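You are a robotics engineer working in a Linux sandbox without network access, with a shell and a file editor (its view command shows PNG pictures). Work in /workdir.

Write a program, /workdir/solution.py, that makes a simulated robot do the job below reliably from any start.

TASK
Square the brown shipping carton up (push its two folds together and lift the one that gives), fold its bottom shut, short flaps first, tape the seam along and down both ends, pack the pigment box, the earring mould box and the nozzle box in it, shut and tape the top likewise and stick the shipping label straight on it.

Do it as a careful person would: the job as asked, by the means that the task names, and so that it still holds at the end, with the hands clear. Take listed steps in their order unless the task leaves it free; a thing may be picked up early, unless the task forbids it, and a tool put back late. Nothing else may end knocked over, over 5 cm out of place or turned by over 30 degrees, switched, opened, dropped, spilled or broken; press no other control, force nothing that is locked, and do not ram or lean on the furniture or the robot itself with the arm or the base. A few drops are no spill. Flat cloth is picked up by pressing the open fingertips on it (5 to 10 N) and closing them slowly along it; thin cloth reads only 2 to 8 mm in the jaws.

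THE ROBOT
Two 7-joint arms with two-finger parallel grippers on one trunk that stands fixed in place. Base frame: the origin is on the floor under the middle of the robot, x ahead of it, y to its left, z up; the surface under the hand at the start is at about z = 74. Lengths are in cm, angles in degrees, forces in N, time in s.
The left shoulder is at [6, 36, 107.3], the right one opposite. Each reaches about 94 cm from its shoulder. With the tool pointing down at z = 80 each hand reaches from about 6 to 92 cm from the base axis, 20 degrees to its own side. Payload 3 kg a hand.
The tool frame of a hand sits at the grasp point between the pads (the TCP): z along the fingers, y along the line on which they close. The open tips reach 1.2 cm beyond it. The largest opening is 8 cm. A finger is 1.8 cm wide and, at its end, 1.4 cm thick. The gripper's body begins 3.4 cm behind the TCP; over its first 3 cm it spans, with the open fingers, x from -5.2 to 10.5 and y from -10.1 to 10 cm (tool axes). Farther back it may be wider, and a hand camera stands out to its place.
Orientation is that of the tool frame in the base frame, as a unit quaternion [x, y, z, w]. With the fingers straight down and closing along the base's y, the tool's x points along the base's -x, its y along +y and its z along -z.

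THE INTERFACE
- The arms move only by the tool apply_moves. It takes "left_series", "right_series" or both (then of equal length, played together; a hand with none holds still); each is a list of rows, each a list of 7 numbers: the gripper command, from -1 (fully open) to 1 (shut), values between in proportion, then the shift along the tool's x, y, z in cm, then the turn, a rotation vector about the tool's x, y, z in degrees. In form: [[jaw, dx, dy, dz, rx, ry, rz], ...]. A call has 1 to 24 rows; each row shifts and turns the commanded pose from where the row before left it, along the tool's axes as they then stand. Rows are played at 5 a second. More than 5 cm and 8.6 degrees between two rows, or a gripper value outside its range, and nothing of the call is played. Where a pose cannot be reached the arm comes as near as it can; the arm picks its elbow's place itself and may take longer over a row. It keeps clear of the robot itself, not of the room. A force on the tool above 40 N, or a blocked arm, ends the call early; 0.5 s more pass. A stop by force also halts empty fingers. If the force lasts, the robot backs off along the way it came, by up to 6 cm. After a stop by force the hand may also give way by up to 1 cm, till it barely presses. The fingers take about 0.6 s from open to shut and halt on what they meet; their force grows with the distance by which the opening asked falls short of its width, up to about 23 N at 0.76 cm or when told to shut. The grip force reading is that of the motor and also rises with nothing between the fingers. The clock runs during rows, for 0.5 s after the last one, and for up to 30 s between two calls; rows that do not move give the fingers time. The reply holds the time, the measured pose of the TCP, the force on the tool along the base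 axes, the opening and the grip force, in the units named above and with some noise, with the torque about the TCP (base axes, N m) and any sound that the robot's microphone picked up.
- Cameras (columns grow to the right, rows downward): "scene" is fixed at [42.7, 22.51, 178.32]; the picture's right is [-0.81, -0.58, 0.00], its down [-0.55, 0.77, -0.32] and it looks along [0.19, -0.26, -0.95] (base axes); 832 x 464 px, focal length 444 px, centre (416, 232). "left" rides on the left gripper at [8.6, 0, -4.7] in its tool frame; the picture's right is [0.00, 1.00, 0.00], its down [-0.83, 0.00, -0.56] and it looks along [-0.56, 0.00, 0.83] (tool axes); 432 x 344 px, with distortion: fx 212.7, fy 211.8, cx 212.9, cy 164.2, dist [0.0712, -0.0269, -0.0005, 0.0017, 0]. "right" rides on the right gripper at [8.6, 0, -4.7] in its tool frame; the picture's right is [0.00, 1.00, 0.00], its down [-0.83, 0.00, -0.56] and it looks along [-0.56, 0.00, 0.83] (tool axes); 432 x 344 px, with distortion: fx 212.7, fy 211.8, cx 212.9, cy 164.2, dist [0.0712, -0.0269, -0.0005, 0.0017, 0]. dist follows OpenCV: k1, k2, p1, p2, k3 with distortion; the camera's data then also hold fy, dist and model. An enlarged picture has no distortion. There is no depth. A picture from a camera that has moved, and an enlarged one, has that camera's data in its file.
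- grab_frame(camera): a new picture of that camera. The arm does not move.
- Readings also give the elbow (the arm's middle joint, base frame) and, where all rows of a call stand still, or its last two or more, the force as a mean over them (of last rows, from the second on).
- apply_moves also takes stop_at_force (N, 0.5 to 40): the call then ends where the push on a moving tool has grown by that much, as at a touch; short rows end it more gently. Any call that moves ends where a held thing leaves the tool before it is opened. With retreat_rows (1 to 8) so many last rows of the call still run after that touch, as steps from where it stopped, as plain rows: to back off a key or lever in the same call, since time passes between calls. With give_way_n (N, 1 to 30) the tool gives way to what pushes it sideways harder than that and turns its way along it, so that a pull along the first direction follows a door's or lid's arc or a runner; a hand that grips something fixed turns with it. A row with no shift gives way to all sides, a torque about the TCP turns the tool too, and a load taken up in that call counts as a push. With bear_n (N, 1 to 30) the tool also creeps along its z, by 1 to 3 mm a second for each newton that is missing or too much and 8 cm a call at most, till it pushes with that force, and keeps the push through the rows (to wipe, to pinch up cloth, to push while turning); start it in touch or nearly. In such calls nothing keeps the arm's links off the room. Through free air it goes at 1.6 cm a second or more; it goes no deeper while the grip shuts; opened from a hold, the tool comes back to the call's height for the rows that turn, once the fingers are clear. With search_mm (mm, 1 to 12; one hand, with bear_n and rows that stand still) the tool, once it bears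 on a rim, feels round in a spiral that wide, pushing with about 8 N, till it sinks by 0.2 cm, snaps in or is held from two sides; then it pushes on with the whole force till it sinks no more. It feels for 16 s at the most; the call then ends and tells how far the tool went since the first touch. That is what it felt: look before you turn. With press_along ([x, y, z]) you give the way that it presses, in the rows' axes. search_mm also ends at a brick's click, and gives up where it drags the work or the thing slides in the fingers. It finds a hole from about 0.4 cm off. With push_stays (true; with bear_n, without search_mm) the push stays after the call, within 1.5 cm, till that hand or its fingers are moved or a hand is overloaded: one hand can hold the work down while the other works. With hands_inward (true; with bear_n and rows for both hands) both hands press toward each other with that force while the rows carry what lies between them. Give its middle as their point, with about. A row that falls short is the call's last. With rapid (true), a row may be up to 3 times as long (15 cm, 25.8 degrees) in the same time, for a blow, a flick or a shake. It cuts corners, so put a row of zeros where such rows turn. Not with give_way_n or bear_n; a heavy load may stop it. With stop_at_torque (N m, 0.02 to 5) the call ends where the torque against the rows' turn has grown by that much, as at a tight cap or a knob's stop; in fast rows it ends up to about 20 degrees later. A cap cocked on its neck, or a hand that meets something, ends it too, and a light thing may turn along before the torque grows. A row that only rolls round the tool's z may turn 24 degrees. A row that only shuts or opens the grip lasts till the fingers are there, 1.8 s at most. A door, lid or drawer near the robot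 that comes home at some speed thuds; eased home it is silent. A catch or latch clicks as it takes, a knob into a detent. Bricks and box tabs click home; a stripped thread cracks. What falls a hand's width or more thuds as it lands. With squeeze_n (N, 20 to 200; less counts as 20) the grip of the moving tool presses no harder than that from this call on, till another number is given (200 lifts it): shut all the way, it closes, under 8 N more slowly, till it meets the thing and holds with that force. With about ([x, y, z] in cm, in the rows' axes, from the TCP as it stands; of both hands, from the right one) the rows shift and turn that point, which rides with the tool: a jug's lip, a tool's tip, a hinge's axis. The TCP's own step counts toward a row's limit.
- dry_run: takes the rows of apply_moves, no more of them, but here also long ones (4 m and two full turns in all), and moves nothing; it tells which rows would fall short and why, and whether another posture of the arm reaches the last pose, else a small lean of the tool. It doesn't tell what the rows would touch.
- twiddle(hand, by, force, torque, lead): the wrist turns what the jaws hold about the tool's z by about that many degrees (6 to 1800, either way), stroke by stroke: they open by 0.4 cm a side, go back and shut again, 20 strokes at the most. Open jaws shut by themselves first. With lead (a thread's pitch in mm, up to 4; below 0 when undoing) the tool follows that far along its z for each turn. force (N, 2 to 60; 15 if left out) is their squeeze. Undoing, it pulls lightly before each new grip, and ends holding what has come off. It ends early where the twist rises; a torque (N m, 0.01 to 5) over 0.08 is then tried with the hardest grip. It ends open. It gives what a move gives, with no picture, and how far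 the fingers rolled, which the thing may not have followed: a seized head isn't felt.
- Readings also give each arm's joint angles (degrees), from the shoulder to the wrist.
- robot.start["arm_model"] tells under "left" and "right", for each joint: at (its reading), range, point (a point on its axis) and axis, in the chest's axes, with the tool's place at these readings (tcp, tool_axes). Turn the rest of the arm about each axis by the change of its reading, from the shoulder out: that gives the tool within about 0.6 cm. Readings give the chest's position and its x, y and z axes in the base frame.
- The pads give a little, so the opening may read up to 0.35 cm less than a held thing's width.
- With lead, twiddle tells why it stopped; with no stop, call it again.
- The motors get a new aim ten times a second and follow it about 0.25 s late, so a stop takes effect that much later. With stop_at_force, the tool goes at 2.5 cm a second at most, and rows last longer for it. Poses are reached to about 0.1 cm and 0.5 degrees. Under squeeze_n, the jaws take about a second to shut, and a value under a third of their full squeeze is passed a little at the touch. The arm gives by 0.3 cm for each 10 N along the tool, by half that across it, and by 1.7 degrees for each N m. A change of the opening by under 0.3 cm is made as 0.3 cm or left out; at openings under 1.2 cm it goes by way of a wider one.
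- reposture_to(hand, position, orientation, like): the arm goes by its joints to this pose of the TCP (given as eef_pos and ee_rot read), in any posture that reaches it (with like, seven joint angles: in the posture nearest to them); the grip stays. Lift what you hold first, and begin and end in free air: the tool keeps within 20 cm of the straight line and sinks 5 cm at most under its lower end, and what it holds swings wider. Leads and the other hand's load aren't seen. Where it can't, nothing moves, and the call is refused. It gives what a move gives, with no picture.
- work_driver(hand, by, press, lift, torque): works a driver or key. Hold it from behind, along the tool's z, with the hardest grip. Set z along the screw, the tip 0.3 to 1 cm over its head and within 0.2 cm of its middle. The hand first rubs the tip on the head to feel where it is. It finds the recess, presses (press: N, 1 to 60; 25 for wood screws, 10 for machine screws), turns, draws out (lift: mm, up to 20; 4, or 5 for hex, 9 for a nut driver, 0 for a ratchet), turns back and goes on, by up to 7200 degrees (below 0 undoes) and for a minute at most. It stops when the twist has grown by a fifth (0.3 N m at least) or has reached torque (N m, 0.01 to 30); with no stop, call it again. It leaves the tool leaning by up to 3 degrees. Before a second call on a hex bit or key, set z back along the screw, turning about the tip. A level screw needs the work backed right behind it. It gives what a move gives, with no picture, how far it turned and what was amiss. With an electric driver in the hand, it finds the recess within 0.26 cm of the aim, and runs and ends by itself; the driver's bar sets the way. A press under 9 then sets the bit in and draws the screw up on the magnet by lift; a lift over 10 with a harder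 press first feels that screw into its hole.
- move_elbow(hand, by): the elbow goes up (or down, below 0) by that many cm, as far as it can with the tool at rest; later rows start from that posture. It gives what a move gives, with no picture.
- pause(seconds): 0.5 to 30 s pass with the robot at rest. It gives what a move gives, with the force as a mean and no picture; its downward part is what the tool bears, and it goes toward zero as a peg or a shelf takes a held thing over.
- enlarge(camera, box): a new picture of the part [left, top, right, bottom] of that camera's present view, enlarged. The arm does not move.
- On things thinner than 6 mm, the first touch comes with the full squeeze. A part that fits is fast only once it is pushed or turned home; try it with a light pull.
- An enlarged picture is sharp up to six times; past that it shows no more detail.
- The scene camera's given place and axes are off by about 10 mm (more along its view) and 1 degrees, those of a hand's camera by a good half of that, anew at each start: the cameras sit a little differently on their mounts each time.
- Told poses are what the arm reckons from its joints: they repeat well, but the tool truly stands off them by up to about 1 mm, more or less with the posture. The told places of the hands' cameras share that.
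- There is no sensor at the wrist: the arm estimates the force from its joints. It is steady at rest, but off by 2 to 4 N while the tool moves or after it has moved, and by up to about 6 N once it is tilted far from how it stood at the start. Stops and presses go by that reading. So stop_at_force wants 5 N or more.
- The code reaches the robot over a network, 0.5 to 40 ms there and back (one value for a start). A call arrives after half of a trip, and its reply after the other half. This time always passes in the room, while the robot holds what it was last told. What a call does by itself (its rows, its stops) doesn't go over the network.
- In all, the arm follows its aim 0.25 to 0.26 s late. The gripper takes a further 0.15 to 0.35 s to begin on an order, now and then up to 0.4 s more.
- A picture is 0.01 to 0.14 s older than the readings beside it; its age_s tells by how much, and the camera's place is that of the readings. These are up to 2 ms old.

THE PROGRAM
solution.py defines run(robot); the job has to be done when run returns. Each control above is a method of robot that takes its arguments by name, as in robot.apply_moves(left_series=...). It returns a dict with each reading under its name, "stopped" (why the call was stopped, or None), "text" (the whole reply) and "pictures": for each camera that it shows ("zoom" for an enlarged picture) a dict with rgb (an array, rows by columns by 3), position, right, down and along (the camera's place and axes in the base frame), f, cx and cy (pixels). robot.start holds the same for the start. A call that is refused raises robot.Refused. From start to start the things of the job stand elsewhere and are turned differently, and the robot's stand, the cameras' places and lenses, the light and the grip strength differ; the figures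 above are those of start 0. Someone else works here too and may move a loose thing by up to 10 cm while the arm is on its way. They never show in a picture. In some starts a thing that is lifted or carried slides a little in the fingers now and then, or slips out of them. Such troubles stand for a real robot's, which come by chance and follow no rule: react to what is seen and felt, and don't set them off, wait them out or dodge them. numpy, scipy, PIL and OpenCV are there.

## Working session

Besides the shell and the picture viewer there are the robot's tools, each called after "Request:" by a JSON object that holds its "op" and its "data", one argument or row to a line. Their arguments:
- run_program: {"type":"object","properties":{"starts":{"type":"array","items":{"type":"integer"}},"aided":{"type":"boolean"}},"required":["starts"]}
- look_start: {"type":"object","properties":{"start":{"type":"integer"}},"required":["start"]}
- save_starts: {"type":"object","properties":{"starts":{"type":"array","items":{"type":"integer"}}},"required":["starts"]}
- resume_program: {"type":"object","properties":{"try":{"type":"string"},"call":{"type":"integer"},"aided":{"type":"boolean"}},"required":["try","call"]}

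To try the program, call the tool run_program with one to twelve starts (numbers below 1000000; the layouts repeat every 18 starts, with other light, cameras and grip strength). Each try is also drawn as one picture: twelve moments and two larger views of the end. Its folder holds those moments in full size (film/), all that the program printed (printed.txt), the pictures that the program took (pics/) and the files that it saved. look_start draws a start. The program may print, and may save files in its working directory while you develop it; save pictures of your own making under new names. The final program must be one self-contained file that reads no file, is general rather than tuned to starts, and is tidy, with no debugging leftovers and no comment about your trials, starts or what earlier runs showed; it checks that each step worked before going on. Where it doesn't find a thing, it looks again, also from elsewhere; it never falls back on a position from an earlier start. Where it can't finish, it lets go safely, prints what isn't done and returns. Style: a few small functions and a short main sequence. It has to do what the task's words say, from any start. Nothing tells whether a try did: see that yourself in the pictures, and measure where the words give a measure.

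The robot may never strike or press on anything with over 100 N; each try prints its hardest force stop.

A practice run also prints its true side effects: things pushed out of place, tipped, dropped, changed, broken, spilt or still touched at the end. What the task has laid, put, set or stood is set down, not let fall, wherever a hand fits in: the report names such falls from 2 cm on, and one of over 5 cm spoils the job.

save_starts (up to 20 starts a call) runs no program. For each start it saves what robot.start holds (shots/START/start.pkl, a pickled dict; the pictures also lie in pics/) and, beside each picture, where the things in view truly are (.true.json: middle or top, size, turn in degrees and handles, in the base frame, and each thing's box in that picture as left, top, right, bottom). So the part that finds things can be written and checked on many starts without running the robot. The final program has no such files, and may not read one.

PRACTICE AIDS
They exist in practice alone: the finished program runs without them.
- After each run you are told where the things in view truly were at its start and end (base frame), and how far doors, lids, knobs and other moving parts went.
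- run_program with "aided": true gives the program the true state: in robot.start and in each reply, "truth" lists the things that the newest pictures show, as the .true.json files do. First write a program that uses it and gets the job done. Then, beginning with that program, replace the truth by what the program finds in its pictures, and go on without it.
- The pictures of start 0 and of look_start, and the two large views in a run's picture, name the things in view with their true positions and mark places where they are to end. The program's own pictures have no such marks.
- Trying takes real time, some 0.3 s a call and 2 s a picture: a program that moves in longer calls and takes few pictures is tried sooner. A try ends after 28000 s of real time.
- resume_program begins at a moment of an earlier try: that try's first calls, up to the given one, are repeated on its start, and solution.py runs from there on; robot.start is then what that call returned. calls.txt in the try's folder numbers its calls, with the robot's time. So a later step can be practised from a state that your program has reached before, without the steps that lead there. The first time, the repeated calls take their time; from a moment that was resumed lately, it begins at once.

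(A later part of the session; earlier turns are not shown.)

```bash
cd /workdir; cat src/30_vision.py src/40_bench.py
```

```text
# ------------------------------------------------------------------------------------ vision

HUES = {'card': (32, 11, 0.24), 'yellow': (48, 11, 0.4), 'teal': (185, 28, 0.3),   # hue, its range, least saturation
        'red': (4, 14, 0.42), 'red or amber': (17, 27, 0.55)}


def grey_of(pixels, guess):
    """The colour of the lighter grey things, such as the table; without a guess, most pixels must be grey."""
    guess = np.median(pixels, 0) if guess is None else guess
    for _ in range(2):
        grey = pixels[(pixels / guess).min(1) > 0.85 * (pixels / guess).max(1)]
        guess = np.percentile(grey, 75, axis=0) if len(grey) > 500 else guess
    return guess


class View:
    """A picture without distortion or colour cast, its camera, and the part that the robot hides."""

    def __init__(self, picture, error, white, spheres):
        self.raw = np.array(picture['position']), np.column_stack([picture[key] for key in ('right', 'down', 'along')])
        self.focal = np.array([picture['f'], picture.get('fy', picture['f'])])
        self.middle = np.array([picture['cx'], picture['cy']])
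        self.error, self.tints = error, {}
        lens = np.array([[self.focal[0], 0, self.middle[0]], [0, self.focal[1], self.middle[1]], [0, 0, 1]])
        image = np.dstack([picture['rgb'] / 255, np.ones(picture['rgb'].shape[:2])]).astype(np.float32)
        image = cv2.undistort(image, lens, np.array(picture.get('dist', np.zeros(5)), float))
        rgb, self.known = image[..., :3], image[..., 3] > 0.99
        rows, columns = np.indices(self.known.shape)
        rays = np.dstack([(columns - self.middle[0]) / self.focal[0], (rows - self.middle[1]) / self.focal[1], rows * 0 + 1])
        rays /= np.linalg.norm(rays, axis=2, keepdims=True)
        for centre, radius in zip(self.local(spheres[0]), spheres[1] + 0.4):
            if np.linalg.norm(centre) > radius + 3:
                self.known &= rays @ centre < np.sqrt(centre @ centre - radius ** 2)
        self.white = grey_of(rgb[self.known & (rgb.min(2) > 0.25) & (rgb.max(2) < 0.98)], white)
        self.rgb = (rgb / self.white).astype(np.float32)

    def eye(self, error=None):
        """The camera's place and axes, given the error of its mount (a shift and a turn)."""
        error = self.error if error is None else error
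        return self.raw[0] + self.raw[1] @ error[:3], self.raw[1] @ turned(error[3:])

    def local(self, points, error=None):
        place, axes = self.eye(error)
        return (points - place) @ axes

    def project(self, points, error=None):
        local = self.local(points, error)
        return local[..., :2] / np.maximum(local[..., 2:], 1) * self.focal + self.middle

    def hide(self, solids, above):
        """Leave out what the parts of these solids over that height cover."""
        covered = np.zeros(self.known.shape, np.uint8)
        for solid in solids:
            if solid[:, 2].max() > above:
                cv2.fillConvexPoly(covered, cv2.convexHull(np.int32(self.project(np.maximum(solid, [-np.inf, -np.inf, above])))), 1)
        self.known &= cv2.dilate(covered, np.ones((5, 5))) == 0

    def sample(self, colour, pixels):
        """How far each of these pixels has the colour (0 to 1), or NaN where that can't be seen."""
        if colour not in self.tints:
            hue, saturation, value = np.moveaxis(cv2.cvtColor(self.rgb, cv2.COLOR_RGB2HSV), 2, 0)
            if colour in HUES:
                middle, span, least = HUES[colour]
                tint = np.clip((saturation * value / (value + 0.05) - least) / 0.16 + 0.5, 0, 1)
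                tint *= np.clip((span - abs((hue - middle + 180) % 360 - 180)) / 5, 0, 1)
            elif colour == 'white':
                tint = 3 * cv2.morphologyEx(value * np.clip(3 - saturation / 0.12, 0, 1), cv2.MORPH_CLOSE, np.ones((9, 9)))
            else:
                tint = -1.3 * np.log(np.clip(value, 0.22, 1))
            self.tints[colour] = np.where(self.known, tint, np.nan).astype(np.float32)
        return cv2.remap(self.tints[colour], pixels.astype(np.float32), None, cv2.INTER_LINEAR,
                         borderMode=cv2.BORDER_CONSTANT, borderValue=np.nan)


class Thing:
    """A model made of convex parts. Its place is x, y and yaw, followed by the angles of its joints.

    The other ways in which it may come to lie are given as a colour and a model each.
    """

    def __init__(self, name, colour, parts, place=(58, 0, 0), other_ways=()):
        self.name, self.colour, self.parts, self.place = name, colour, parts, np.array(place, float)
        self.ways = [(colour, parts), *other_ways] if other_ways else []

    @property
    def at(self):
        return np.array([*self.place[:2], TABLE])

    @property
    def axes(self):
        return turned(self.place[2] * Z).T

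    def solids(self, place=None):
        x, y, yaw, *joints = self.place if place is None else place
        axes = turned(yaw * Z).T
        return [part @ axes + [x, y, TABLE] for part in self.parts(*joints)]


def outline(shapes):
    """Points on the outline of a union of convex shapes, as weights of their corners, and the normals there."""
    corners, hulls, weights, normals, first = np.vstack(shapes), [], [], [], 0
    for shape in shapes:
        hull = first + cv2.convexHull(shape.astype(np.float32), returnPoints=False)[:, 0]
        first += len(shape)
        sides = corners[np.roll(hull, -1)] - corners[hull]
        outward = np.array([unit(side[::-1] * [1, -1]) for side in sides])
        hulls.append((outward, np.sum(outward * corners[hull], 1)))
        for a, b, side, normal in zip(hull, np.roll(hull, -1), sides, outward):
            count = min(int(np.linalg.norm(side) / 4 + 0.5), 60)
            parts = np.zeros((count, len(corners)))
            parts[:, b] = (np.arange(count) + 0.5) / max(count, 1)
            parts[:, a] = 1 - parts[:, b]
            weights.append(parts)
            normals.append(np.tile(normal, (count, 1)))
    weights, normals = np.vstack(weights), np.vstack(normals)
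    beyond = [weights @ corners + away * normals for away in (0.5, 3)]
    free = np.all([np.max(points @ outward.T - limits, 1) > 0 for outward, limits in hulls for points in beyond], 0)
    return weights[free], normals[free]


def edge_offsets(view, colour, points, normals, reach):
    """How far along each normal the colour ends (NaN where it doesn't), and which points can be seen at all."""
    steps = np.arange(-reach - 2, reach + 3)
    profile = view.sample(colour, points[:, None] + steps[:, None] * normals[:, None])
    drop = np.nan_to_num(profile[:, :-4] + profile[:, 1:-3] - profile[:, 3:-1] - profile[:, 4:]) / 2
    best = np.argmax(np.where(drop > 0.5, drop - 0.4 * abs(steps[2:-2]) / reach, -1), 1)
    around = np.take_along_axis(profile, best[:, None] + np.arange(5), 1)
    level = (around - around[:, 4:]) / np.maximum(around[:, :1] - around[:, 4:], 0.3)
    offsets = steps[best] + np.clip(level, 0, 1).sum(1) - 0.5
    found = np.take_along_axis(drop, best[:, None], 1)[:, 0] > 0.5
    return np.where(found, offsets, np.nan), np.isfinite(profile[:, reach:reach + 5]).all(1)


def fit(views, colour, shapes, start, spread):
    """Adjust parameters until shapes(parameters, view) has the outline seen; gives them and the part that fits."""
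    values, spread = np.array(start, float), np.array(spread, float)
    for reach in (18, 14, 10, 7, 4, 3, 3):
        slopes, misses = [np.zeros((0, len(values)))], [np.zeros(0)]
        for view in views:
            drawn = shapes(values, view)
            corners, (weights, normals) = np.vstack(drawn), outline(drawn)
            if len(weights):
                offsets, visible = edge_offsets(view, colour, weights @ corners, normals, reach)
                moves = [np.vstack(shapes(values + nudge, view)) - corners for nudge in np.diag(spread / 100)]
                slopes.append(100 * np.transpose([np.sum(weights @ move * normals, 1) for move in moves])[visible])
                misses.append(offsets[visible])
        slopes, misses = np.vstack(slopes), np.concatenate(misses)
        quality = np.sum(abs(misses) < 1.5) / max(len(misses), 25)
        slopes, misses = slopes[np.isfinite(misses)], misses[np.isfinite(misses)]
        change = np.zeros(len(values))
        for scale in np.geomspace(reach, max(0.8, reach / 5), 6):
            weighted = slopes.T / (1 + ((misses - slopes @ change) / scale) ** 2) ** 2
            change = np.linalg.solve(weighted @ slopes + 4 * np.eye(len(values)),
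                                     weighted @ misses - 4 * (values - start) / spread)
        values = values + change * spread
    return values, quality


def search(thing, views, guess, within, turns):
    """The place near the guess where the thing's outline best frames its colour."""
    cell, level = 0.5, np.mean(np.vstack(thing.solids())[:, 2])
    half = int((within + 30) / cell)
    steps = cell * np.stack(np.meshgrid(*[np.arange(-half, half + 1)] * 2), -1)
    plane = np.dstack([steps + guess[:2], np.full(steps.shape[:2], level)])
    seen = [np.nan_to_num(view.sample(thing.colour, view.project(plane)), nan=0.2) for view in views]
    pictured = np.any([np.all(abs(view.project(plane) - view.middle) < view.middle - 20, 2) for view in views], 0)
    allowed = pictured & (np.linalg.norm(steps, axis=2) <= within) & (plane[..., 0] > TRUNK)
    best, best_score = guess, 0
    for turn in turns:
        place, scores = guess + turn * np.eye(len(guess))[2], 0
        for view, image in zip(views, seen):
            eye, inside = view.eye()[0], np.zeros((141, 141), np.uint8)
            for solid in thing.solids(place):
                shadow = eye + (solid - eye) * (eye[2] - level) / np.maximum(eye[2] - solid[:, 2:], 1)
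                cv2.fillConvexPoly(inside, cv2.convexHull(np.int32((shadow[:, :2] - guess[:2]) / cell + 70.5)), 1)
            ring = cv2.dilate(inside, np.ones((9, 9))) - inside
            scores += cv2.filter2D(image, -1, inside / inside.sum() - ring / max(ring.sum(), 1)) / len(views)
        scores *= allowed
        if scores.max() > best_score:
            best, best_score = place, scores.max()
            best[:2] += steps[np.unravel_index(scores.argmax(), scores.shape)]
    return best


def best_fit(thing, views, expected=None, within=13, turns=range(-42, 43, 7)):
    """The thing's place, near where it was or is expected, and the part of its outline that fits there."""
    def shapes(place, view):
        return [view.project(solid) for solid in thing.solids(place)]
    starts = [thing.place] if expected is None else [expected, thing.place]
    starts += [search(thing, views, search(thing, views, start, within, turns), 4, (-4, 0, 4)) for start in starts]
    spread = [3, 3, 10] + [15] * (len(thing.place) - 3)
    place, quality = max((fit(views, thing.colour, shapes, start, spread) for start in starts), key=lambda pair: pair[1])
    for flap, angle in itertools.product(np.arange(4, len(place)), (-55, 0, 55)):
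        if quality < 0.75:
            other = fit(views, thing.colour, shapes, np.where(np.arange(len(place)) == flap, angle, place), spread)
            place, quality = other if other[1] > quality + 0.03 else (place, quality)
    return place, quality


def locate(thing, views, **limits):
    """Measure the thing anew, which may have come to lie another way; tells whether it was found."""
    before = thing.colour, thing.parts
    fits = {before: best_fit(thing, views, **limits)}
    if fits[before][1] < 0.7:
        fits.update({way: best_fit(Thing('', *way, thing.place), views, **limits) for way in thing.ways})
    best = max(fits, key=lambda way: fits[way][1] + 0.1 * (way == before))
    if fits[best][1] > 0.5:
        (thing.colour, thing.parts), thing.place = best, fits[best][0]
    return fits[best][1] > 0.5


def mount_errors(carton, views):
    """The error of each camera's mount, from views (camera: list) of the flat carton."""
    first = {view: 3 + 6 * number for number, camera in enumerate(views) for view in views[camera]}

    def shapes(values, view):
        return [view.project(solid, values[first[view]:][:6]) for solid in carton.solids([*values[:3], *carton.place[3:]])]
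    values, quality = fit(first, 'card', shapes, np.r_[carton.place[:3], np.zeros(18)], [3, 3, 5] + [1] * 12 + [2] * 6)
    require(quality > 0.85, 'the views of the flat carton disagree')
    carton.place[:3] = values[:3]
    return dict(zip(views, values[3:].reshape(3, 6)))


# -------------------------------------------------------------------------------- the things

def tube(skew, flaps, other_end):
    """The carton's panels about its middle. Flaps (right, far, left, near) stand at 0 and are shut at 90."""
    ends = np.array([[-1, -1], [1, -1], [1, 1], [-1, 1]]) @ np.array([LONG / 2 * X, SHORT / 2 * heading(skew)])
    panels = []
    for start, end, flap, half in zip(ends, np.roll(ends, -1, 0), flaps, [HALF_WALL, HALF_WALL - CARD] * 2):
        width, along = np.linalg.norm(end - start), unit(end - start)
        out = np.cross(along, Z)
        panels.append(block((0, 0, -half), (width, CARD, half), start, (along, out, Z)))
        for up, angle in ((Z, flap), (-Z, other_end)):
            axes = along, cos(angle) * up - sin(angle) * out, sin(angle) * up + cos(angle) * out
            panels.append(block((0.3, 0, -CARD / 2), (width - 0.3, FLAP, CARD / 2), start + CARD / 2 * out + half * up, axes))
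    return panels


def lying_carton(skew):
    """About the middle of the wall that it lies on, with x toward the fold that lifts."""
    middle = [SHORT / 2 * cos(skew), 0, CARD + SHORT / 2 * sin(skew)]
    return [panel @ np.array([X, Z, -Y]) + middle for panel in tube(skew, [0] * 4, 0)]


def carton_on_flaps(skew, *flaps):
    return [panel + (HALF_WALL + 7.05) * Z for panel in tube(skew, flaps, 0)]


def carton_on_bottom(skew, *flaps):
    return [panel + (HALF_WALL + CARD / 2) * Z for panel in tube(skew, flaps, 90)]


def gun_handle(front):
    section = [(y * wide, z * high) for wide, high in ((1.05, 1.05), (0.65, 1.45)) for y in (1, -1) for z in (1, -1)]
    return np.array([[x, HANDLE[1] + y, HANDLE[2] + z] for x in (-15.15, front) for y, z in section])


def tape_gun():
    """The red handle and hub of the gun, lying on its side with its nose along x."""
    return [gun_handle(-2.2), disc(3.7, 0.88, 3.65, 5.3, 5.5)]


def fallen_gun(roll, pitch, height):
    """The colour and model of the handle and the tape roll of a gun that has fallen over, about the handle's line."""
    reel, axes = disc(3.7, 0.88, 5.4, 0.5, 5.3), turned(pitch * Y) @ turned(roll * X)
    parts = [gun_handle(-4.3), reel[reel[:, 1] > 1.5]] if roll > 90 else [gun_handle(-2.2), reel]
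    return 'red or amber', lambda: [(part - HANDLE * (Y + Z)) @ axes.T + height * Z for part in parts]


UPSIDE_DOWN = fallen_gun(183, -4.5, 2.6)
ON_EDGE = [fallen_gun(90, -7, 2.85), fallen_gun(-90, -21, 6.5), fallen_gun(-90, 50, 10)]


def feeder_top():
    """What shows of the feeder's dark top round the label, which overhangs it toward -x."""
    return [block((x, left, 7.3), (5.25, right, 7.5)) for x, left, right in ((-4.8, 5.9, 3), (-4.8, -3, -5.9), (0.7, 5.9, -5.9))]


def cuboid(length, width, top, bottom=0):
    return lambda: [block((-length / 2, -width / 2, bottom), (length / 2, width / 2, top))]



class Bench:
    """The arms, the things on the table and the ways to look at them."""

    def __init__(self, robot):
        self.robot, self.arms = robot, Arms(robot)
        self.errors, self.whites = {camera: np.zeros(6) for camera in CAMERAS}, {}
        self.gun = Thing('tape gun', 'red', tape_gun, other_ways=[UPSIDE_DOWN, *ON_EDGE])
        self.carton = Thing('carton', 'card', lying_carton, (58, 0, -90, FLAT))
        self.feeder = Thing('label feeder', 'dark', feeder_top, (60, 25, 0))
        self.boxes = [Thing(name, colour, cuboid(length, width, height), other_ways=[(colour, cuboid(length, height, width))])
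                      for name, (colour, (length, width, height)) in BOXES.items()]
        self.waiting_gap = {hand: 8 for hand in HANDS}
        self.first_middle = self.gun_home = self.label_grip = None

    def obstacles(self, *solids, but=None):
        """A point cloud of these solids and of the small things on the table."""
        things = [thing for thing in (self.gun, self.feeder, *self.boxes) if thing is not but]
        head = [self.gun.at + part @ self.gun.axes for part in (disc(3.7, 0.9, 5.4, 0, 5.6), block((8, -6.4, 0), (15.4, -1, 5.8)))]
        return point_cloud([*head * (but is not self.gun), *solids, *(solid for thing in things for solid in thing.solids())])

    def view(self, camera, thing, arms=HANDS):
        """A new picture in which to look for the thing, without these arms, the gun or the carton before it."""
        reply = self.robot.grab_frame(camera=camera)
        hidden = [] if thing is self.gun else [([self.gun.solids()[1].mean(0)], [6.5])]
        for hand in arms:
            pose, elbow = self.arms.pose(hand), self.arms.readings[hand + '_elbow']
            centres, radii, _ = arm_spheres(hand, pose)
            hidden.append((centres[:-5], radii[:-5]))
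            if camera != hand:
                hidden += [(np.linspace(elbow, end, 6), [8] * 6) for end in (centres[-5], SHOULDER[hand])]
        view = View(reply['pictures'][camera], self.errors[camera], self.whites.get(camera), [*map(np.concatenate, zip(*hidden))])
        self.whites.setdefault(camera, view.white)
        if thing in self.boxes:
            view.hide(self.carton.solids(), TABLE + 4.5)
        return view

    def look(self, thing, *cameras, **limits):
        return locate(thing, [self.view(camera, thing) for camera in cameras], **limits)

    def confirm(self, thing, *cameras):
        """Measure the thing once more from close by, before it is touched."""
        before = thing.place[:3].copy()
        if not self.look(thing, *cameras):
            self.find(thing)
            raise Trouble(f'the {thing.name} was out of sight')
        require(np.all(abs(thing.place[:3] - before) < [1.5, 1.5, 10]), f'the {thing.name} has moved')

    def parked(self, hand):
        return Pose(np.array([32, 52 * SIDE[hand], 108]), leaning(-X), self.waiting_gap[hand])

    def park(self, *hands):
        away = {hand: self.parked(hand) for hand in hands
                if np.linalg.norm(self.arms.pose(hand).at - self.parked(hand).at) > 3}
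        if away:
            self.arms.retire(**away)

    def lookout(self, hand, target, turn=0):
        """Go to the steepest view of the target within reach, turned that far from the shoulder's side."""
        side, cloud = bearing(SHOULDER[hand] - target), self.obstacles()
        options = [viewpoint(target, heading(side + part * turn), distance, slope)
                   for part, distance, slope in ((1, 37, 58), (1, 40, 51), (0.7, 43, 45), (0.5, 48, 38))]
        self.arms.travel(**{hand: choose(options, lambda pose: margin(cloud, **{hand: [pose]}), 2)})

    def find(self, thing, within=55):
        """Search the table for the thing, with one camera after the other."""
        self.park(*HANDS)
        turns = range(-176, 181, 8) if thing is self.gun else range(-88, 89, 8)
        for camera in ('scene', 'right', 'left'):
            if camera in HANDS:
                self.lookout(camera, thing.at, -50 * SIDE[camera])
            found = self.look(thing, camera, within=within, turns=turns)
            self.park(*HANDS)
            if found:
                return
        raise Trouble(f'the {thing.name} is not to be seen')

    def stand_back(self, *hands):
        """Take the hands to where they see the carton from its sides."""
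        middle = self.carton.at + 10 * Z
        sides = {hand: unit((46 - middle[0]) * X + 30 * SIDE[hand] * Y) for hand in hands}
        self.arms.retire(**{hand: viewpoint(middle, side, 47, 43)._replace(gap=self.waiting_gap[hand])
                            for hand, side in sides.items()})

    def watch(self, **flaps):
        """Measure the carton, whose flaps may now stand at these angles; gives the angles seen."""
        expected = self.carton.place.copy()
        expected[[FLAPS[name] for name in flaps]] = list(flaps.values())
        self.stand_back(*HANDS)
        if not self.look(self.carton, *CAMERAS, expected=expected):
            self.carton.place = expected
            self.find(self.carton, 25)
        return [self.carton.place[FLAPS[name]] for name in flaps]
```

```bash
cd /workdir; cat src/50_steps.py
```

```text
# ------------------------------------------------------------------------ setting the carton up

def survey(bench):
    """Find everything and calibrate the cameras on the flat carton."""
    carton, views = bench.carton, {}
    bench.find(bench.gun)
    bench.find(carton)
    carton.place[FLAPS['skew']] = FLAT
    for hand in HANDS:
        views[hand] = []
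        for turn in (-65, -10, 40):
            bench.lookout(hand, carton.at + SHORT / 2 * carton.axes[0], turn * SIDE[hand])
            views[hand].append(bench.view(hand, carton))
        bench.park(hand)
    carton.place = search(carton, views['left'] + views['right'], carton.place, 13, range(-42, 43, 3))
    bench.errors = mount_errors(carton, {**views, 'scene': [bench.view('scene', carton)]})
    bench.first_middle = carton.at + SHORT / 2 * carton.axes[0]
    for thing in (bench.gun, bench.feeder, *bench.boxes):
        bench.find(thing)
    bench.gun_home = Thing('place of the gun', 'red', tape_gun, bench.gun.place)


def folds(carton, skew, shift, slack=0.0):
    """The left fingertips behind the fold that stays down and the right ones astride the fold that rises."""
    along, ahead, _ = carton.axes
    middle = carton.at + shift * np.clip((skew - 25) / 30, 0, 1) * along
    push = np.interp(skew, [8, 15, 30, 50], [0.7, 0.6, 0.3, 0.25]) - slack
    tilt = np.interp(skew, [15, 25, 52, 62], [6, 3, 3, 13])
    height = np.interp(skew, [15, 25], [0.19, 0.35]) + 1.8 * sin(tilt)

    def wall(level):
        return ((level - CARD) * cos(skew) - CARD) / sin(max(skew, 1))
    by_tip = push + np.interp(skew, [45, 55], [0, 1]) * wall(height)
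    by_body = wall(height + 5.9 * cos(tilt) + 4.3 * sin(tilt)) + 5.9 * sin(tilt) - 4.3 * cos(tilt) + 0.1 - slack
    left = middle + (min(by_tip, by_body) - LONG / 2) * along + height * Z
    rise = CARD + SHORT * sin(skew) + np.interp(skew, [15, 40, 62, 78, 100, 130], [0, 0.1, 0.1, -0.2, -0.15, 0.25])
    right = middle + (LONG / 2 + SHORT * cos(skew) - push) * along + rise * Z
    fork = turned(np.interp(skew, [60, 78], [15, 0]) * ahead) @ leaning(-ahead)
    return touching(left, leaning(-along, tilt), 5.5, TIP_EDGE), touching(right, fork, 3, TIP - 1.5 * Y)


def square_up(bench):
    """Push the folds together, lift the one that gives and bend it past square, so that it stays."""
    arms, carton, cloud = bench.arms, bench.carton, bench.obstacles()
    along, skew = carton.axes[0], carton.place[3] if carton.place[3] > 8 else FLAT

    def room(shift):
        taken = clamp(carton.at + shift * along + 9.5 * Z, along, LONG / 2 + 1.5, TIPPING[0])
        return margin(cloud, **both([taken] + [folds(carton, angle, shift) for angle in (50, 65, 100)]))
    shift = choose((12, 10, 8, 6, 4, 2, 0), room) if skew < 25 else 0
    arms.travel(**{hand: shifted(pose, 9 * Z) for hand, pose in zip(HANDS, folds(carton, skew, shift, 1.9))})
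    bench.confirm(carton, *CAMERAS)
    arms.move(2, **both([folds(carton, skew, shift, 1.9)]))
    arms.move(0.5, 1, **both(folds(carton, skew, shift, slack) for slack in (1.7, 0)))
    arms.move(0.4, 1, **both(folds(carton, angle, shift) for angle in (skew, 8, 15) if angle >= skew))
    arms.move(1.2, 1, **both(folds(carton, angle, shift) for angle in range(20, 101, 5) if angle >= skew))
    arms.move(3, left=[shifted(arms.aim['left'], up * Z - back * along) for back, up in ((4, 5), (7, 18))])
    arms.move(1.2, right=[folds(carton, angle, shift)[1] for angle in range(105, 136, 5)])
    arms.move(right=shifted(arms.aim['right'], -0.25 * Z))
    arms.wait(6)
    arms.move(1.5, right=[shifted(folds(carton, angle, shift)[1], Z * np.interp(angle, [90, 115, 130], [1.1, 0.3, 0.05]))
                          for angle in range(135, 89, -5)])
    carton.place[:2] += shift * along[:2]
    require(abs(bench.watch(skew=89)[0] - 90) < 7, 'the carton is not square')


def clamp(middle, across, half, roll):
    """Both hands' fingertips on opposite walls, rolled about the line between them."""
    way, lean = cos(roll) * np.cross(Z, across) - sin(roll) * Z, 14 * sin(roll)
    return [touching(middle - (half + 0.9 * abs(sin(lean))) * inward, frame(cos(lean) * inward + sin(lean) * way, way), 5.5)
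            for inward in (across, -across)]


def handy_turn(middle, across, half):
    """By how much the carton has to be turned before the left wrist can get into the clamp."""
    bend = left_bend(clamp(middle, across, half, 180)[0])
    return 0 if bend < -26 else -(bend + 38) / 1.5


def swivel(bench, side, half, height, turn, leftward=0):
    """Turn and slide the carton between fingertips on two walls; side is the right one's bearing."""
    arms, carton = bench.arms, bench.carton

    def pair(part, slack, up=0):
        middle, across = carton.at + part * leftward * Y, heading(carton.place[2] + side + part * turn)
        return [touching(middle + (half + slack) * out + (height + up) * Z, leaning(out, 25), 5.5, TIP_EDGE)
                for out in (-across, across)]
    if abs(turn) + leftward > 5:
        arms.travel(**dict(zip(HANDS, pair(0, 3, 10))))
        bench.confirm(carton, *CAMERAS)
        arms.move(**both([pair(0, 1.5)]))
        arms.move(0.7, 2, **both(pair(part, -0.15) for part in np.linspace(0, 1, 13)))
        arms.move(2, **both([pair(1, 1.5), pair(1, 3, 10)]))
        carton.place[1:3] += leftward, turn
        bench.watch()


def turn_to(bench, yaw, leftward=0):
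    swivel(bench, -90, SHORT / 2 + CARD, rim(bench.carton)[2] - TABLE - 3, yaw - bench.carton.place[2], leftward)


def face_each_other(bench, side, half, height, roll):
    """Bring the hands to both sides above the carton, in the posture in which they can roll."""
    swivel(bench, side, half, height, handy_turn(bench.carton.at, heading(bench.carton.place[2] + side), half))
    across = heading(bench.carton.place[2] + side)
    for hand, pose in zip(HANDS, clamp(bench.carton.at + 32 * Z, across, half + 5, roll)):
        bench.arms.reposture(hand, pose, [*CLAMPING[hand], roll - 240])
    bench.arms.move(**both([clamp(bench.carton.at + 22 * Z, across, half + 3, roll)]))
    bench.confirm(bench.carton, *CAMERAS)


def flip(bench, half, start, end, parts, place):
    """Clamp the carton, lift it, roll it and set it down as this model; start and end are (middle, across, roll)."""
    arms = bench.arms

    def at(part, slack=-0.45, height=None):
        middle, across, roll = (first + part * (last - first) for first, last in zip(start, end))
        middle = middle if height is None else np.array([*middle[:2], TABLE + height])
        return clamp(middle, unit(across), half + slack, roll)
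    arms.move(**both([at(0, 1.5)]))
    arms.move(0.6, 2, **both([at(0)]))
    arms.move(2, **both(at(part, height=18) for part in np.linspace(0, 1, 31)))
    bench.carton.parts, bench.carton.place = parts, np.array([*place, bench.carton.place[3], 0, 0, 0, 0])
    arms.move(2, **both([at(1, height=end[0][2] - TABLE + 1.5)]))
    arms.move(0.6, 2, **both([at(1)]))
    arms.move(0.4, **both([at(1, 0.5)]))
    arms.move(**both([at(1, 2), at(1, 5, 32)]))
    bench.watch()


def spots_near(bench, point):
    """Places on the table where the carton might stand, the nearest to the point first."""
    spots = [bench.first_middle + [dx, dy, 0] for dx in range(-3, 8) for dy in range(-16, 19, 2)]
    return sorted(spots, key=lambda spot: np.linalg.norm(spot[:2] - point[:2]))


def facing(spot):
    """How a carton on this spot has to be turned for the right arm to draw the gun along its seam."""
    arm = (spot - SHOULDER['right'])[:2]
    return min(45, bearing(arm) + 1.3 * max(0, 58 - np.linalg.norm(arm)))


def work_place(bench):
    """Where and how turned the carton is to stand: clear of the other things and handy for both arms."""
    def room(spot):
        far, left = heading(facing(spot)), heading(facing(spot) + 90)
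        across = turned(handy_turn(spot, -left, SHORT / 2) * Z) @ -left
        pairs = [clamp(spot + 11.4 * Z, across, SHORT / 2 + 2, 90), clamp(spot + 6.2 * Z, across, SHORT / 2 + 2, 270),
                 spreaders(spot + 17 * Z, heading(min(facing(spot), 18) + 90), 0, 10, 1)]
        return min(cloud.query(spot + 2 * Z)[0] - 13, margin(cloud, **both(pairs)),
                   margin(cloud, left=[touching(spot + 25 * Z - 5 * far, leaning(unit(left - far), 15), 7)]))
    cloud = bench.obstacles()
    spot = choose(spots_near(bench, [59, -16]), room, 1.5)
    return np.array([*spot[:2], min(facing(spot), 18)])


def stand_on_top_flaps(bench):
    carton, cloud, half, held = bench.carton, bench.obstacles(), LONG / 2 + CARD, np.array([2.14, 0, 12.05])

    def room(spot):
        pairs = (clamp(spot + held, -Y, half + slack, TIPPING[1]) for slack in (0, 2))
        return min(cloud.query(spot + 2 * Z)[0] - 12, margin(cloud, **both(pairs)))
    if carton.parts is lying_carton:
        goal = choose(spots_near(bench, work_place(bench)), room, 2.7)
        face_each_other(bench, 0, half, 10, TIPPING[0])
        middle = carton.at + 9.5 * (Z + cos(carton.place[3]) * carton.axes[0])
        flip(bench, half, (middle, carton.axes[0], TIPPING[0]), (goal + held, -Y, TIPPING[1]), carton_on_flaps, [*goal[:2], 90])


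def rim(carton):
    """The middle between the hinges of the upper long flaps."""
    return carton.at + (17.15 if carton.parts is carton_on_flaps else 10.28) * Z


def bring(bench, goal):
    """Take the carton by an upright flap and slide it to the goal (x, y, yaw)."""
    arms, carton = bench.arms, bench.carton
    sides, width, twist = ([-90], SHORT, 180) if carton.parts is carton_on_flaps else ([180, 0], LONG, 270)
    if np.all(abs(carton.place[:3] - goal) < [1.5, 1.5, 5]):
        return

    def pinch(side, part, gap, up=0.0):
        x, y, yaw = carton.place[:3] + part * (goal - carton.place[:3])
        point = np.array([x, y, rim(carton)[2] + 5.3 + up]) + (width + CARD) / 2 * heading(yaw + side)
        return Pose(point, leaning(heading(yaw + twist)), gap)
    flap = choose(sides, lambda side: min(spare_reach('right', pinch(side, part, 4)) for part in (0, 1)), 4)
    bench.park('left')
    arms.travel(right=pinch(flap, 0, 4, 8))
    bench.confirm(carton, *CAMERAS)
    arms.move(right=pinch(flap, 0, 4))
    arms.grip('right', 0, squeeze_n=20)
    arms.move(1.5, 2, right=[pinch(flap, part, 0, 0.3) for part in np.linspace(0, 1, 12)] + [pinch(flap, 1, 0)])
    arms.grip('right', 4)
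    carton.place[:3] = goal
    bench.watch()
    require(np.all(abs(carton.place[:3] - goal) < [2, 2, 8]), 'the carton did not come along')


def bring_to_work_place(bench):
    bring(bench, work_place(bench))


def turn_over(bench):
    carton, half = bench.carton, SHORT / 2 + CARD
    if carton.parts is carton_on_flaps:
        face_each_other(bench, -90, half, 13, 90)
        middle, across = carton.at, -carton.axes[1]
        flip(bench, half, (middle + 11.4 * Z, across, 90), (middle + 6.2 * Z, across, 270), carton_on_bottom, carton.place[:3])


# ------------------------------------------------------------------------------ folding flaps

def spreaders(top, left, angle, radius=5.2, back=0.0):
    """Both hands' fingertips on the inner faces of the long flaps, opened outward by the angle."""
    return [touching(top + (SHORT / 2 + radius * sin(angle) - back) * out + radius * cos(angle) * Z, leaning(out, 21), 0,
                     TIP + 0.9 * X) for out in (left, -left)]


def spread_long_flaps(bench):
    """Bend the long flaps outward, out of the way of the hands."""
    arms, carton = bench.arms, bench.carton
    arms.travel(**dict(zip(HANDS, spreaders(rim(carton), carton.axes[1], 0, 15, -3))))
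    bench.confirm(carton, *CAMERAS)
    top, left = rim(carton), carton.axes[1]
    arms.move(3, **both(spreaders(top, left, 0, radius, 1.5) for radius in (10, 5.2)))
    arms.move(1, **both(spreaders(top, left, angle) for angle in (*range(0, 91, 10), 95)))
    arms.wait(3)
    arms.move(2, **both(spreaders(top, left, angle, back=0.5) for angle in (75, 60, 45, 30, 15)))
    require(max(bench.watch(left=-53, right=-53)) < -35, 'the long flaps did not stay out')


def fold_short_flap(bench, name):
    """Draw the flap over by its free edge and crease it."""
    arms, carton = bench.arms, bench.carton

    def finger(inward, up):
        ahead = (LONG / 2 - inward) * (1 if name == 'far' else -1)
        return touching(rim(carton) + ahead * carton.axes[0] + (up - CARD) * Z, leaning(carton.axes[1]), 0)

    def on_edge(angle, up):
        return finger(7 * sin(angle) - CARD / 2 * cos(angle) - 0.3,
                      7 * cos(angle) + CARD / 2 * sin(angle) * (1 + sin(angle) ** 2) + up)
    arms.travel(right=on_edge(0, 6))
    bench.confirm(carton, *CAMERAS)
    start = carton.place[FLAPS[name]] if abs(carton.place[FLAPS[name]]) > 8 else 0
    angles = [*np.arange(start + 4, 28, 4), *(angle for angle in (30, 36, 42, 50, 60, 70, 80, 90) if angle > start)]
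    arms.move(right=on_edge(start, 0.8))
    arms.move(0.4, 1, right=on_edge(start, -0.15))
    arms.move(1.3, right=[on_edge(angle, np.interp(angle, [10, 60], [-0.2, 0])) for angle in angles] + [finger(6.3, -1.8)])
    arms.wait(5)
    arms.move(2, right=[on_edge(90, 0.3), on_edge(75, 0.5), on_edge(60, 1)])
    require(bench.watch(**{name: 65})[0] > 45, f'the {name} short flap sprang back')


def fold_long_flaps(bench):
    """Push the long flaps over the short ones, which the left hand holds down at first, and crease them."""
    arms, carton = bench.arms, bench.carton
    first = {hand: carton.place[FLAPS[hand]] - 7 for hand in HANDS}

    def pusher(hand, angle, off):
        out = SIDE[hand] * carton.axes[1]
        axes, normal = leaning(turned(-20 * (hand == 'left') * Z) @ out, 35), cos(angle) * out + sin(angle) * Z
        point = rim(carton) + SHORT / 2 * out + 4.3 * (cos(angle) * Z - sin(angle) * out)
        return touching(point + (CARD + off + abs(normal @ axes) @ [0.9, 1.2, 0]) * normal, axes, 0)

    def way_in(hand):
        near, out = pusher(hand, first[hand], 1.5), 4 * SIDE[hand] * carton.axes[1]
        return [shifted(near, out + 14 * Z), shifted(near, out), near]

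    def push(hand):
        angles = [*np.arange(first[hand], 90, 10), 90]
        arms.move(1.4, **{hand: [pusher(hand, angle, np.interp(angle, [60, 90], [-0.2, -0.6])) for angle in angles]})

    def holder(up):
        return touching(rim(carton) + up * Z + 4.5 * carton.axes[1], leaning(carton.axes[1], 22), 8)
    arms.travel(left=holder(12), right=way_in('right')[0])
    bench.confirm(carton, *CAMERAS)
    arms.move(right=way_in('right')[1:])
    if carton.place[FLAPS['left']] < 10:
        arms.move(left=holder(5))
        arms.move(0.8, 2, left=holder(-0.8))
    push('right')
    arms.move(left=[holder(12), *way_in('left')])
    push('left')
    arms.wait(8)
    arms.move(2, **{hand: [pusher(hand, angle, 0.5) for angle in (80, 60, 40)] + [pusher(hand, 40, 8)] for hand in HANDS})
    carton.place[[FLAPS['far'], FLAPS['near']]] = 75
    require(min(bench.watch(left=50, right=50)) > 42, 'the long flaps sprang back')
```

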